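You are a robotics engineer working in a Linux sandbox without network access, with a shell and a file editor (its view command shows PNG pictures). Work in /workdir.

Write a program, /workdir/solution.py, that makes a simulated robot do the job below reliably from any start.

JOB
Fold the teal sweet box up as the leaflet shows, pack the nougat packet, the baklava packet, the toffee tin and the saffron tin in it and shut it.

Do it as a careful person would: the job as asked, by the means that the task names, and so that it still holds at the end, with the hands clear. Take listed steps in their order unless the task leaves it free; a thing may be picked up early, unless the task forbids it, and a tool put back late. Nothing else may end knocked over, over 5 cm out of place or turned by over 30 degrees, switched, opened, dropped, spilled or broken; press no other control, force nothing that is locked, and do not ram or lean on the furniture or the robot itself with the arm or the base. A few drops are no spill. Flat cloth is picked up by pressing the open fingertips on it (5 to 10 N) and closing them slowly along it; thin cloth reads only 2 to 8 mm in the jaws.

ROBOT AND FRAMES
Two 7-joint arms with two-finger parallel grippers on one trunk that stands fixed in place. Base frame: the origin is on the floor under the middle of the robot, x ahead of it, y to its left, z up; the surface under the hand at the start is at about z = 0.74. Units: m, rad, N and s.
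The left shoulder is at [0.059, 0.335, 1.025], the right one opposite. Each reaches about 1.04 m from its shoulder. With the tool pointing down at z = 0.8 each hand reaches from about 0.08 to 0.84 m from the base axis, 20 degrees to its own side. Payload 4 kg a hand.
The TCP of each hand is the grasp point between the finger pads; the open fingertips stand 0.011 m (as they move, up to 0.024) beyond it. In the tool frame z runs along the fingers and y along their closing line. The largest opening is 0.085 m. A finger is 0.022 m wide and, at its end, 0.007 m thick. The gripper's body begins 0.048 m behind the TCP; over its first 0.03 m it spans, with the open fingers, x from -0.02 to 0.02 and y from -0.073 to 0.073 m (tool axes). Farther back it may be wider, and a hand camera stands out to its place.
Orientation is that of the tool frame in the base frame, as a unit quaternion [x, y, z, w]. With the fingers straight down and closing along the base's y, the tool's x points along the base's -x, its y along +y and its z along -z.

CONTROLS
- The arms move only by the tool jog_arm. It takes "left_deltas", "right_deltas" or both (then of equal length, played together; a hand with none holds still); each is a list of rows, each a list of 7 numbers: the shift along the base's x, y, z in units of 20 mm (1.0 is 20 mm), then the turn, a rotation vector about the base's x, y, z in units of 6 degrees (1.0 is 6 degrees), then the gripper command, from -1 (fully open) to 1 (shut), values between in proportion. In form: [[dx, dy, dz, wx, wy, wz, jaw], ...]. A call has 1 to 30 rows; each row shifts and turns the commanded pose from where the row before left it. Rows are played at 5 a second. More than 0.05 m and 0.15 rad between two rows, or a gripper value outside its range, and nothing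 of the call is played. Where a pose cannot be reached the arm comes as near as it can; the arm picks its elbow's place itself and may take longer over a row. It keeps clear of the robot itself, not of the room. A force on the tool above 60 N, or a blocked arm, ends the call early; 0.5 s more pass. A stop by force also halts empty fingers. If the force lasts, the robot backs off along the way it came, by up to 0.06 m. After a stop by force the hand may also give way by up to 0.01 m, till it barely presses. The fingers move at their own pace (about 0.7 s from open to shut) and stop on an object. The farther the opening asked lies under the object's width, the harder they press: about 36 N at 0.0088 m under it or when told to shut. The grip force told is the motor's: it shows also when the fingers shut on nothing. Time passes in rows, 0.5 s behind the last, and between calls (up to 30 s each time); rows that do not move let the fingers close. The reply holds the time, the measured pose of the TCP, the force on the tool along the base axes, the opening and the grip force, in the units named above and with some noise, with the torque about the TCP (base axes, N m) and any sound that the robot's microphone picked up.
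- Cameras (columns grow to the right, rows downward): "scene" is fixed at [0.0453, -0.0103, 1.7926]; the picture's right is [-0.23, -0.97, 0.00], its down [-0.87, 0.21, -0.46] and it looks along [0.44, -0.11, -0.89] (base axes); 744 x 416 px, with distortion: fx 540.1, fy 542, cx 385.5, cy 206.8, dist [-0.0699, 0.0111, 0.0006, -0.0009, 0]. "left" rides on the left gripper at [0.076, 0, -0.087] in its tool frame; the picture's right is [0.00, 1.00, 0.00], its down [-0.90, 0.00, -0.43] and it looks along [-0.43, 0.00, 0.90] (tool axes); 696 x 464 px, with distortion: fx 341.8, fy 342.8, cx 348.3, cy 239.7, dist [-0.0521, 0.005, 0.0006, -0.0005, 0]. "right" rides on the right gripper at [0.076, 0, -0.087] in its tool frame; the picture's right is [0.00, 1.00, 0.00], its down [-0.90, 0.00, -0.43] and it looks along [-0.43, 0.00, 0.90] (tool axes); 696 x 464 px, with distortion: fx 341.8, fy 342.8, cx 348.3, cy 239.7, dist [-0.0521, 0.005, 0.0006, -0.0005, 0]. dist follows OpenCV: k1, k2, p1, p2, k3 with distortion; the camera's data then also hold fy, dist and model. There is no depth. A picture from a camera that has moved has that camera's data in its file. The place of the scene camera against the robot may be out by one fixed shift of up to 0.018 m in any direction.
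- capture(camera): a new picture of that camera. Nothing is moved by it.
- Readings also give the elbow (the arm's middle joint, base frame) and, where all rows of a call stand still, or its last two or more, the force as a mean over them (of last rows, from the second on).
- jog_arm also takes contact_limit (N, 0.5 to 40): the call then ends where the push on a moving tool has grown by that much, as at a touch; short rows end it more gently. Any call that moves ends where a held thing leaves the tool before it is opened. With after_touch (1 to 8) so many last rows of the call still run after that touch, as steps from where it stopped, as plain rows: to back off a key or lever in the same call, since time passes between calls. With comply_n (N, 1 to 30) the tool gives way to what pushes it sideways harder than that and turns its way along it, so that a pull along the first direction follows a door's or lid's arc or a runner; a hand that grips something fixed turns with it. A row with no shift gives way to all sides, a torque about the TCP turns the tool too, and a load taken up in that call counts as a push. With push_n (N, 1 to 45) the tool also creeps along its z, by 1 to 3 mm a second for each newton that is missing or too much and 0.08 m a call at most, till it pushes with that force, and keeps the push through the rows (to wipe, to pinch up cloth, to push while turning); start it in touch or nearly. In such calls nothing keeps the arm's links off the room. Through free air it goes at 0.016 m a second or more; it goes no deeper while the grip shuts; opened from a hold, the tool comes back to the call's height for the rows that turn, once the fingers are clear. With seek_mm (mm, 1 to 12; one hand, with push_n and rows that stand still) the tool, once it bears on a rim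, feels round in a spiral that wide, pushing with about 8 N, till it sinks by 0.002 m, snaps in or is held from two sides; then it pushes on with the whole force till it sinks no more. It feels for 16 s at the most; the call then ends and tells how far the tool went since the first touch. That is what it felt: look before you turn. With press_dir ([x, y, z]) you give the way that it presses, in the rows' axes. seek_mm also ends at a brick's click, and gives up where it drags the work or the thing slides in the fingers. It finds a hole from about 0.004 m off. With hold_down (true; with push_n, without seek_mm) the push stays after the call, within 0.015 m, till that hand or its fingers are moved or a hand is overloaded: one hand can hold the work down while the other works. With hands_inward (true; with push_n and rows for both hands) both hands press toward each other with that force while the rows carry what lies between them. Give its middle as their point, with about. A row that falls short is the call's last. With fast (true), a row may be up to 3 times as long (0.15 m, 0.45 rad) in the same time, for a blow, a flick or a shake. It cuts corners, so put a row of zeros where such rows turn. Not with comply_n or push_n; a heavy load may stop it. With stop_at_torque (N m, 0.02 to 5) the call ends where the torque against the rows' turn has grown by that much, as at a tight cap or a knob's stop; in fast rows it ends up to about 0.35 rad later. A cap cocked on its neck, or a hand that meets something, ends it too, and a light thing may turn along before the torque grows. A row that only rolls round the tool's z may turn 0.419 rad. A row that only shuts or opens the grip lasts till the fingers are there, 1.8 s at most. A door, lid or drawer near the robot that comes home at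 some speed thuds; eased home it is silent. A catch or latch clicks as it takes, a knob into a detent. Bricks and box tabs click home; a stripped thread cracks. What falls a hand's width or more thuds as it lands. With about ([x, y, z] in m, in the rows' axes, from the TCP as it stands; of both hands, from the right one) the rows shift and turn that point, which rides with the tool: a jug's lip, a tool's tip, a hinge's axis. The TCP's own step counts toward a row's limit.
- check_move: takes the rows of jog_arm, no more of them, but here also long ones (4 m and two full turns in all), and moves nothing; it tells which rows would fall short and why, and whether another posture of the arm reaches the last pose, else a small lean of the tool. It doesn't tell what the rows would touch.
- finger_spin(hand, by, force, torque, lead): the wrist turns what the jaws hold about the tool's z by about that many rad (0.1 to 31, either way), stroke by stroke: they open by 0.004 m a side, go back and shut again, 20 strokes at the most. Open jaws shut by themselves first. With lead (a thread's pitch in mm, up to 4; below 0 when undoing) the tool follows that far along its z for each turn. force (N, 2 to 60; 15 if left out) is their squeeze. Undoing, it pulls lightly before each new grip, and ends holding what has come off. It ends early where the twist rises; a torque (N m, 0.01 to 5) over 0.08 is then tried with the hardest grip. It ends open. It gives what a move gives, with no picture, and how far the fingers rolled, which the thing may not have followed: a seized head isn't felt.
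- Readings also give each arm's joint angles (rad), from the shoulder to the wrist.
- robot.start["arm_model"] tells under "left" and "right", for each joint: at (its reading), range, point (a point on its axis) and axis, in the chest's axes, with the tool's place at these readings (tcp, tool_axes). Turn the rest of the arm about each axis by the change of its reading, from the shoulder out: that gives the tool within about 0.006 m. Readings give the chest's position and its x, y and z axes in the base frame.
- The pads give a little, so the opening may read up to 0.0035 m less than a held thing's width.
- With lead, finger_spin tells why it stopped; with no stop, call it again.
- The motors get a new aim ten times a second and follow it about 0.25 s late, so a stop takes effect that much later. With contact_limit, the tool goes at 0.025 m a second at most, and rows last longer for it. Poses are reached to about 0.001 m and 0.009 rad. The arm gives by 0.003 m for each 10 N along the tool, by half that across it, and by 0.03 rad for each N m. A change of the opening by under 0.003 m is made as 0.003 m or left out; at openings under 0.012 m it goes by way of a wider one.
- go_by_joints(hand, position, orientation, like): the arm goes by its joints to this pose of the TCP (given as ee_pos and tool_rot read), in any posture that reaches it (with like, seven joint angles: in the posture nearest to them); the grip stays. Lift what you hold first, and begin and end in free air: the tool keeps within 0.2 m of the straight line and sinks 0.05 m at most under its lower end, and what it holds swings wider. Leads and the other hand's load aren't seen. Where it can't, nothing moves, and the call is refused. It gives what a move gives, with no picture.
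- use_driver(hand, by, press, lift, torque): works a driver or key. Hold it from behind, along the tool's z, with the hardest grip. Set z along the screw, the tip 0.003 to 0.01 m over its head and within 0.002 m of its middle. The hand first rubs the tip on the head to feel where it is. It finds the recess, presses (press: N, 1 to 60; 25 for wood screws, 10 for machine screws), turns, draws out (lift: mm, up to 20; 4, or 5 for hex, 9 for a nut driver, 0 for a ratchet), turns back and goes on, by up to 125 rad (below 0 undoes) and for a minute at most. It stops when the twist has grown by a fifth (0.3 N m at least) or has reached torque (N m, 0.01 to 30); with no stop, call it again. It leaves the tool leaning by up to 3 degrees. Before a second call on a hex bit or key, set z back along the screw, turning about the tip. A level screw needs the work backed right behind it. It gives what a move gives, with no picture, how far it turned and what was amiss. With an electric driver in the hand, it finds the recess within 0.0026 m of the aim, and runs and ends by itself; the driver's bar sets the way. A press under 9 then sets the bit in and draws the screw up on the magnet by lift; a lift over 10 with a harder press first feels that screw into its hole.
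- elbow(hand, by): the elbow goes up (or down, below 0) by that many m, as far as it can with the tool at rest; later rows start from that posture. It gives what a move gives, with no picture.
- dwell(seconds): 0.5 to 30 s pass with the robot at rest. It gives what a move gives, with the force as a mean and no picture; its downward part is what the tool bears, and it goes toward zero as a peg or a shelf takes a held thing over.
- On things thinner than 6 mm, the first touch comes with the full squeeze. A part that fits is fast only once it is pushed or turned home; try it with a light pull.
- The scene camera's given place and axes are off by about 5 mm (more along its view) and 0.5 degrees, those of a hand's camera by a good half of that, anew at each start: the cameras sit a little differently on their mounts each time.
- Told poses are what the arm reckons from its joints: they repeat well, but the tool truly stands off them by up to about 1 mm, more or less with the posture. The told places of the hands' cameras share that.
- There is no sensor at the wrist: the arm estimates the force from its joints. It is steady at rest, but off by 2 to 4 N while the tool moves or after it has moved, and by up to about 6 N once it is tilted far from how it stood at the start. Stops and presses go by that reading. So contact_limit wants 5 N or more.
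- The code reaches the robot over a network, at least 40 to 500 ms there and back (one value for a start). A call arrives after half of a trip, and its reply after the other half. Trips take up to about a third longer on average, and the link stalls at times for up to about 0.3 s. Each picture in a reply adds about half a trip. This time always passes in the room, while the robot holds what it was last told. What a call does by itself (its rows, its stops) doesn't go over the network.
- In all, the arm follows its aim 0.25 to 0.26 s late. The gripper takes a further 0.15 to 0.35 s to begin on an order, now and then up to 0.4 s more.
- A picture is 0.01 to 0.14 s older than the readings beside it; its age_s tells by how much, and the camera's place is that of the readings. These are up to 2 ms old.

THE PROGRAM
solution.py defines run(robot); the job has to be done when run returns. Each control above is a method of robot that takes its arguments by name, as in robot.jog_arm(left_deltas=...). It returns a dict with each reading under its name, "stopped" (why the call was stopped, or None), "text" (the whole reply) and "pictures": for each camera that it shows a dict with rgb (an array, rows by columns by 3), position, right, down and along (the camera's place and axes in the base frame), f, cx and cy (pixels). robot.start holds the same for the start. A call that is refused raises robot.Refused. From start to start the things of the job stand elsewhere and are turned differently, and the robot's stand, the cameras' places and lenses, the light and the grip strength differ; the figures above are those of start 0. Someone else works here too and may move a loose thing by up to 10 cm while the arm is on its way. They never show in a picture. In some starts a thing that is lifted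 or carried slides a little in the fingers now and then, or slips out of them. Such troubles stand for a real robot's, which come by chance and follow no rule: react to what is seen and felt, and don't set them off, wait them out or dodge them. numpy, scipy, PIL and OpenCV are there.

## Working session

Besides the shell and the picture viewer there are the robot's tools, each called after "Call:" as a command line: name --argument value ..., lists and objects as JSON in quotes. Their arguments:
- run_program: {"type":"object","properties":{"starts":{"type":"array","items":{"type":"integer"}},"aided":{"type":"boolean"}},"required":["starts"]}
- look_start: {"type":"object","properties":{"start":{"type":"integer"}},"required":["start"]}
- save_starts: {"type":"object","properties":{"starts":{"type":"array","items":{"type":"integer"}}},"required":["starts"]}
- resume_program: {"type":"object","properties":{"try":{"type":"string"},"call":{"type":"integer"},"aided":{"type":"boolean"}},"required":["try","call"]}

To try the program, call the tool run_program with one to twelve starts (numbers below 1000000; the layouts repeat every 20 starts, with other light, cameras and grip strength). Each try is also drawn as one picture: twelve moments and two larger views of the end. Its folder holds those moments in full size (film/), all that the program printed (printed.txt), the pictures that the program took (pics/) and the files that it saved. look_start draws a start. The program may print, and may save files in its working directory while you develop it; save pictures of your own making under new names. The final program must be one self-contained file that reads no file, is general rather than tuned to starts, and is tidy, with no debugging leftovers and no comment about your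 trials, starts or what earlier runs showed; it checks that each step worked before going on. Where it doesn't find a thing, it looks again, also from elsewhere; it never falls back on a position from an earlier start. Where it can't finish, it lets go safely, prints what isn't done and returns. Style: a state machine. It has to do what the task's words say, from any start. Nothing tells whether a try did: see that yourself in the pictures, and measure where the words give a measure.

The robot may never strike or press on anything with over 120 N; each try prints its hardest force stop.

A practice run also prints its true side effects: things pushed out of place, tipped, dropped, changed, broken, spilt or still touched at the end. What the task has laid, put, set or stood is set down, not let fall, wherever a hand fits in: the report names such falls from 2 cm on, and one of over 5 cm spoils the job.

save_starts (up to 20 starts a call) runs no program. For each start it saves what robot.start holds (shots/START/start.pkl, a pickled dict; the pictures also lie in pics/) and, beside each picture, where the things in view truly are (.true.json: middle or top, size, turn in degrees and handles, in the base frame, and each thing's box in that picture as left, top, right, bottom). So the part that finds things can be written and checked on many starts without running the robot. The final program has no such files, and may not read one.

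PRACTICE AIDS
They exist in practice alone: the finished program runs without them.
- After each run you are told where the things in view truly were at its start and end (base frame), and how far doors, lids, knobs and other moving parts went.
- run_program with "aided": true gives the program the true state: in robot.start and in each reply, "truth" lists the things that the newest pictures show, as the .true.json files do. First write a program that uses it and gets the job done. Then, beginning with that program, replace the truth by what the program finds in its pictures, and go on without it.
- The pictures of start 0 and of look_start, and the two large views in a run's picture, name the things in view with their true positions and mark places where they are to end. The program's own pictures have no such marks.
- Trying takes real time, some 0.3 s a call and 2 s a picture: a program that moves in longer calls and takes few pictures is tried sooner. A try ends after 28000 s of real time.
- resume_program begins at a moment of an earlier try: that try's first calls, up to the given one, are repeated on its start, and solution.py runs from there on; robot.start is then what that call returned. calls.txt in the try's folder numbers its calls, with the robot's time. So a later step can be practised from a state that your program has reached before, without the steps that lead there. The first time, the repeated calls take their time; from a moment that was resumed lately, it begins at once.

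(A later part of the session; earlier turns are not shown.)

```bash
cd /workdir/runs; for s in 84 85; do echo "#### $s"; awk '/on purpose/{p=1} p' 045_start$s/log.txt | cut -c1-175 | head -52; done; for s in 81 87 89 93; do echo "#### $s"; grep -E "Setback|While|Not done" 045_start$s/log.txt | cut -c1-140; done
```

```text
#### 84
Setback in closing the lid and tucking its flap in: broken off on purpose at 74
 260 t507 back_off l 0,72,168 d-1,0,0 F-1,-1,1 g50.0/0 r -2,-127,128 d-1,0,1 F-1,-1,0 bw=74 l=57 fl=52
  LOOK 263 ok=True q[284, 478, 291, 477] cpu1.32 at 449,44,744,-1 err 1.0,0.6,0.0,-0.6 bw:72/74 l:58/57 fl:84/53
== tuck call 263 t507
Setback in closing the lid and tucking its flap in: the lid's crease is bent already
 264 t513 back_off l -1,81,199 d0,1,0 F-1,-1,0 g50.0/0 r -2,-145,198 d-1,0,1 F-1,1,2 bw=49 l=40
  LOOK 267 ok=True q[384, 582] cpu0.28 at 450,43,744,-1 err 1.5,-0.3,0.0,-0.6 bw:50/49 l:39/40 fl:85/51
== reopen call 267 t513
 268 t520 travel l 0,89,73 d0,1,0 F-1,0,0 r -2,-44,256 d-2,0,1 F-1,0,0 
  LOOK 271 ok=True q[288, 452] cpu0.18 at 449,44,744,0 err 0.8,0.6,0.0,-0.4 fl:87/51
 272 t524 reopen l -1,87,50 d2,-2,6 F1,-2,12 r 0,-44,185 d0,0,0 F0,1,2 
 273 t529 reopen r 0,-267,95 d0,0,0 F0,0,1 l=8 fl=48
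  LOOK 276 ok=True q[198, 327, 198, 327] cpu1.13 at 448,44,744,0 err 0.5,0.9,0.0,-0.4 bw:4/49 l:7/8 fl:47/48
== lift_lid call 276 t529
 277 t534 travel l 0,88,114 d0,0,1 F-1,2,0 r -91,-243,101 d0,0,0 F-1,2,-1 g30.4/0 bw=3
 279 t538 travel l 0,88,73 d0,0,0 F1,0,0 
  LOOK 282 ok=True q[250, 385] cpu0.13 at 449,44,744,0 err 0.6,0.7,0.0,-0.4 
 283 t543 lift_lid l 0,88,50 d3,-2,5 F2,-1,8 r -92,-252,44 d-1,1,0 F-1,1,0 g2.9/32 nw=90
 284 t546 lift_lid r -93,-175,150 d-1,-3,2 F-1,-6,-2 g2.9/32 l=-8
 285 t550 lift_lid r -92,-225,116 d0,1,0 F-2,0,-2 g23.9/0 l=8 nw=87
  LOOK 288 ok=True q[230, 359] cpu0.30 at 448,43,744,0 err 0.8,0.1,0.0,-0.3 bw:13/3 l:7/8
== back_wall call 288 t550
 289 t555 travel l 0,88,61 d0,0,0 F-1,0,0 r -1,-363,93 d-1,0,0 F-1,3,2 
 290 t559 back_wall l -2,88,50 d1,-1,5 F-1,0,11 r 0,-83,192 d0,0,0 F-1,1,2 l=38
 291 t562 back_wall r 0,-324,139 d0,-1,0 F-2,1,0 l=7
  LOOK 294 ok=True q[275, 432] cpu0.18 at 448,43,744,0 err 0.7,0.3,0.0,-0.3 bw:10/3 l:10/7
Setback in raising the back wall: the back wall didn't stay folded
 295 t567 back_off l 8,104,138 d-1,0,0 F0,-2,-1 r 0,-355,192 d0,0,0 F-2,1,1 
  LOOK 298 ok=True q[346, 499] cpu0.28 at 448,43,744,0 err 0.9,-0.1,0.0,-0.3 
== lift_lid call 298 t567
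 299 t572 travel l -1,87,114 d-1,-1,0 F0,1,1 r -91,-226,122 d0,0,0 F0,1,1 g30.4/0 
 301 t575 travel l 0,88,73 d0,0,0 F1,0,0 
  LOOK 304 ok=True q[236, 376] cpu0.27 at 448,43,744,0 err 0.9,0.1,0.0,-0.4 bw:10/3
 305 t581 lift_lid l 0,88,50 d4,-1,6 F2,-1,9 r -92,-244,67 d0,0,0 F-1,2,1 g2.9/32 nw=90
 306 t584 lift_lid r -92,-175,149 d-1,-3,1 F-1,-4,-2 g2.9/31 l=-9
 307 t588 lift_lid r -91,-227,115 d0,-1,-1 F-1,1,1 g23.9/0 l=6 nw=87
  LOOK 310 ok=True q[216, 350, 216, 350] cpu1.14 at 448,43,744,0 err 0.7,0.9,0.0,-0.3 bw:11/3 l:7/6
== back_wall call 310 t588
 311 t594 travel l 1,88,62 d1,0,0 F2,0,0 r 0,-366,87 d0,-1,-1 F0,0,1 
 312 t598 back_wall l -2,89,50 d2,-1,5 F1,-1,11 r 0,-83,192 d0,0,0 F0,0,2 l=38
 313 t602 back_wall r 0,-323,139 d0,1,0 F1,2,1 l=6
  LOOK 316 ok=True q[278, 431] cpu0.42 at 447,43,744,0 err 0.5,0.0,0.0,-0.3 bw:10/3 l:9/6
Setback in raising the back wall: the back wall didn't stay folded
 317 t607 back_off l 11,105,138 d0,0,0 F-1,0,-1 r 0,-352,192 d0,1,0 F0,0,0 
  LOOK 320 ok=True q[347, 496] cpu0.26 at 448,43,744,0 err 0.7,0.0,0.0,-0.3 
== lift_lid call 320 t607
 321 t612 travel l 0,88,113 d0,0,0 F0,1,-1 r -92,-227,121 d0,1,1 F-1,0,0 g30.1/0 
 323 t616 travel l -1,87,74 d-1,-1,0 F0,1,0 
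  LOOK 326 ok=True q[254, 382] cpu0.17 at 448,43,744,0 err 0.6,-0.1,0.0,-0.2 bw:11/3
 327 t622 lift_lid l -1,89,50 d3,-1,6 F1,-1,12 r -91,-245,64 d0,0,0 F-4,0,-1 g2.9/32 nw=90
 328 t624 lift_lid r -91,-175,148 d0,-4,0 F-2,-4,0 g2.9/32 l=-11
 329 t628 lift_lid r -92,-226,115 d0,-1,-1 F-1,0,0 g23.9/0 l=5 nw=87
#### 85
Setback in closing the lid and tucking its flap in: broken off on purpose at 74
 277 t528 back_off l 2,75,170 d1,1,1 F-1,-1,-3 g50.4/0 r 1,-127,128 d0,-1,0 F1,0,0 bw=53 l=42 fl=49 Fw=85
  LOOK 280 ok=True q[228, 423, 211, 491] cpu1.13 at 649,130,744,-3 err -0.6,-0.4,0.4,-0.4 bw:52/53 l:41/42 fl:65/49
== tuck call 280 t528
Setback in closing the lid and tucking its flap in: the lid's crease is bent already
 281 t533 back_off l 4,83,200 d1,0,1 F-1,-1,-2 g50.4/0 r 2,-146,198 d0,-1,1 F3,-1,1 bw=50
  LOOK 284 ok=True q[256, 495, 262, 494] cpu1.19 at 649,128,744,-3 err -0.8,-2.0,0.4,-0.4 bw:51/50 l:39/41 fl:58/49
== reopen call 284 t533
 285 t540 travel l 1,88,74 d1,0,0 F0,0,0 r 0,-42,255 d0,-1,1 F1,-1,1 
  LOOK 288 ok=True q[219, 351] cpu0.31 at 650,130,744,-3 err -0.4,0.1,0.4,-0.3 
 289 t544 reopen l -2,88,50 d4,0,9 F2,-1,10 r 0,-41,185 d0,-1,1 F0,-1,0 
 290 t549 reopen r 0,-267,96 d0,0,1 F2,0,-1 l=8 fl=46
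  LOOK 293 ok=True q[161, 362, 161, 362] cpu0.88 at 651,131,744,-4 err 2.0,0.9,0.4,-0.7 bw:7/50 l:4/8 fl:44/46
== lift_lid call 293 t549
 294 t554 travel l 0,88,114 d0,0,1 F0,0,-2 r -92,-243,103 d0,-1,1 F2,0,0 g30.1/0 bw=3
 296 t556 travel l 0,88,74 d0,0,0 F-2,0,-2 
  LOOK 299 ok=True q[199, 399, 199, 399] cpu1.06 at 650,131,744,-4 err 1.3,1.1,0.4,-1.0 
 300 t563 lift_lid l -2,87,50 d4,-2,8 F3,1,10 r -91,-252,44 d1,0,0 F2,1,0 g3.2/33 nw=90
 301 t565 lift_lid r -93,-175,147 d-1,-4,-1 F1,-4,-3 g2.9/33 l=-12
 302 t569 lift_lid r -91,-226,115 d1,0,-1 F1,1,1 g23.9/0 l=3 nw=86
  LOOK 305 ok=True q[145, 311, 145, 311] cpu1.09 at 650,131,744,-4 err 0.9,1.4,0.4,-0.4 bw:11/3 l:5/3
== back_wall call 305 t569
 306 t575 travel l 0,88,62 d0,0,1 F0,-1,0 r 0,-366,78 d0,0,-1 F1,0,3 
 307 t579 back_wall l -3,87,50 d3,-2,8 F0,0,13 r 0,-83,193 d0,0,1 F1,-2,2 l=35 fl=48
 308 t583 back_wall r 1,-323,139 d1,0,0 F2,0,1 l=3
  LOOK 311 ok=True q[230, 463, 219, 450] cpu1.13 at 649,131,744,-4 err 0.3,0.6,0.4,0.0 bw:10/3 l:5/3
Setback in raising the back wall: the back wall didn't stay folded
 312 t588 back_off l -15,104,137 d0,0,0 F1,1,-3 r -1,-352,192 d0,0,0 F1,-1,0 
  LOOK 315 ok=True q[294, 527, 294, 527] cpu0.71 at 650,130,744,-4 err 0.6,0.4,0.4,0.0 
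== lift_lid call 315 t588
 316 t593 travel l 0,88,114 d0,0,0 F1,0,-1 r -91,-234,114 d0,-1,0 F1,0,0 g30.1/0 
 318 t596 travel l 0,88,73 d0,0,-1 F0,1,-1 
  LOOK 321 ok=True q[184, 378, 184, 378] cpu1.03 at 650,131,744,-4 err 0.9,1.2,0.4,-0.2 bw:11/3
 322 t603 lift_lid l -1,88,50 d5,-1,8 F3,-1,8 r -91,-248,57 d0,0,0 F1,-1,1 g2.9/34 nw=90
 323 t605 lift_lid r -93,-173,149 d-1,-2,1 F0,-4,-3 g2.9/34 l=-18
 324 t608 lift_lid r -92,-226,116 d-1,0,0 F2,-1,0 g23.9/0 l=-3 nw=86
  LOOK 327 ok=True q[155, 317, 155, 317] cpu1.14 at 649,132,744,-4 err 1.4,1.9,0.4,-0.4 bw:10/3 l:-1/-3
== back_wall call 327 t608
 328 t614 travel l 0,89,62 d0,1,0 F0,-1,-2 r 0,-368,73 d0,0,0 F1,-1,2 
 329 t618 back_wall l -2,88,50 d3,-1,8 F-2,1,10 r 0,-83,193 d0,0,1 F0,-2,1 l=30
 330 t622 back_wall r 0,-323,139 d0,1,0 F1,-1,3 l=-3
  LOOK 333 ok=True q[217, 456, 146, 453] cpu1.16 at 649,132,744,-4 err 0.6,1.7,0.4,-0.2 bw:11/3 l:-0/-3
Setback in raising the back wall: the back wall didn't stay folded
 334 t627 back_off l -14,104,138 d0,0,1 F-1,0,-2 r 0,-353,193 d1,0,1 F1,0,2 
  LOOK 337 ok=True q[299, 530, 299, 530] cpu1.03 at 649,131,744,-4 err 1.1,1.3,0.4,-0.2 l:13/-3 fl:38/49
== lift_lid call 337 t627
 338 t633 travel l 1,88,114 d1,0,0 F-3,-1,-2 r -91,-235,113 d1,-1,1 F2,0,0 g30.4/0 
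 340 t636 travel l 0,88,73 d0,0,0 F0,0,0 
  LOOK 343 ok=True q[169, 368, 169, 368] cpu0.83 at 649,132,744,-4 err 1.2,1.6,0.4,-0.4 l:10/-3 fl:35/49
 344 t642 lift_lid l -1,88,50 d4,0,8 F2,-1,8 r -92,-248,56 d0,1,0 F2,0,1 g3.2/34 nw=90
 345 t644 lift_lid r -92,-174,148 d-1,-3,0 F0,-6,-3 g2.9/34 l=-21
 346 t648 lift_lid r -92,-225,116 d0,0,0 F1,0,0 g23.9/0 l=-7 nw=86
#### 81
Setback in closing the lid and tucking its flap in: broken off on purpose at 82
Setback in closing the lid and tucking its flap in: the lid's crease is bent already
Setback in laying the lid back to close it anew: the lid didn't stay down
Setback in laying the lid back to close it anew: the lid didn't stay down
Setback in laying the lid back to close it anew: the lid didn't stay down
Setback in laying the lid back to close it anew: the lid didn't stay down
Setback in laying the lid back to close it anew: the lid didn't stay down
Not done: closing the lid and tucking its flap in, pressing the lid home
#### 87
Setback in closing the lid and tucking its flap in: broken off on purpose at 74
Setback in closing the lid and tucking its flap in: the lid's crease is bent already
#### 89
Setback in closing the lid and tucking its flap in: broken off on purpose at 74
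Setback in closing the lid and tucking its flap in: the lid's crease is bent already
#### 93
Setback in closing the lid and tucking its flap in: broken off on purpose at 74
Setback in closing the lid and tucking its flap in: the lid's crease is bent already
```

```bash
cd /workdir/dev; ls; ls f; wc -l f/*.py; cat mkf.sh
```

```text
ck.py
clear.py
ds.py
dt.sh
e17.py
e18.py
e19.py
ed.py
f
fake.py
fake2.py
kin.py
lib.py
logs.sh
mk.sh
mkf.sh
mont.py
mv.py
old
q.py
q1.py
q2.py
q3.py
q4.py
q5.py
q6.py
rp.py
sm.py
st.py
tl.py
ts.py
tv0.py
tv1.py
tv2.py
tv3.py
tv4.py
vis.py
a_base.py
b_arms.py
c_box.py
d2.py
d_sweets.py
drop.py
e_job.py
h.py
r.py
r_pack60.py
sab.py
   69 f/a_base.py
  210 f/b_arms.py
  348 f/c_box.py
   17 f/d2.py
  141 f/d_sweets.py
   17 f/drop.py
  731 f/e_job.py
   99 f/h.py
    8 f/r.py
    8 f/r_pack60.py
    6 f/sab.py
 1654 total
#!/bin/bash
cd /workdir/dev/f; cat a_base.py b_arms.py c_box.py d_sweets.py e_job.py "$@" > /workdir/solution.py
```

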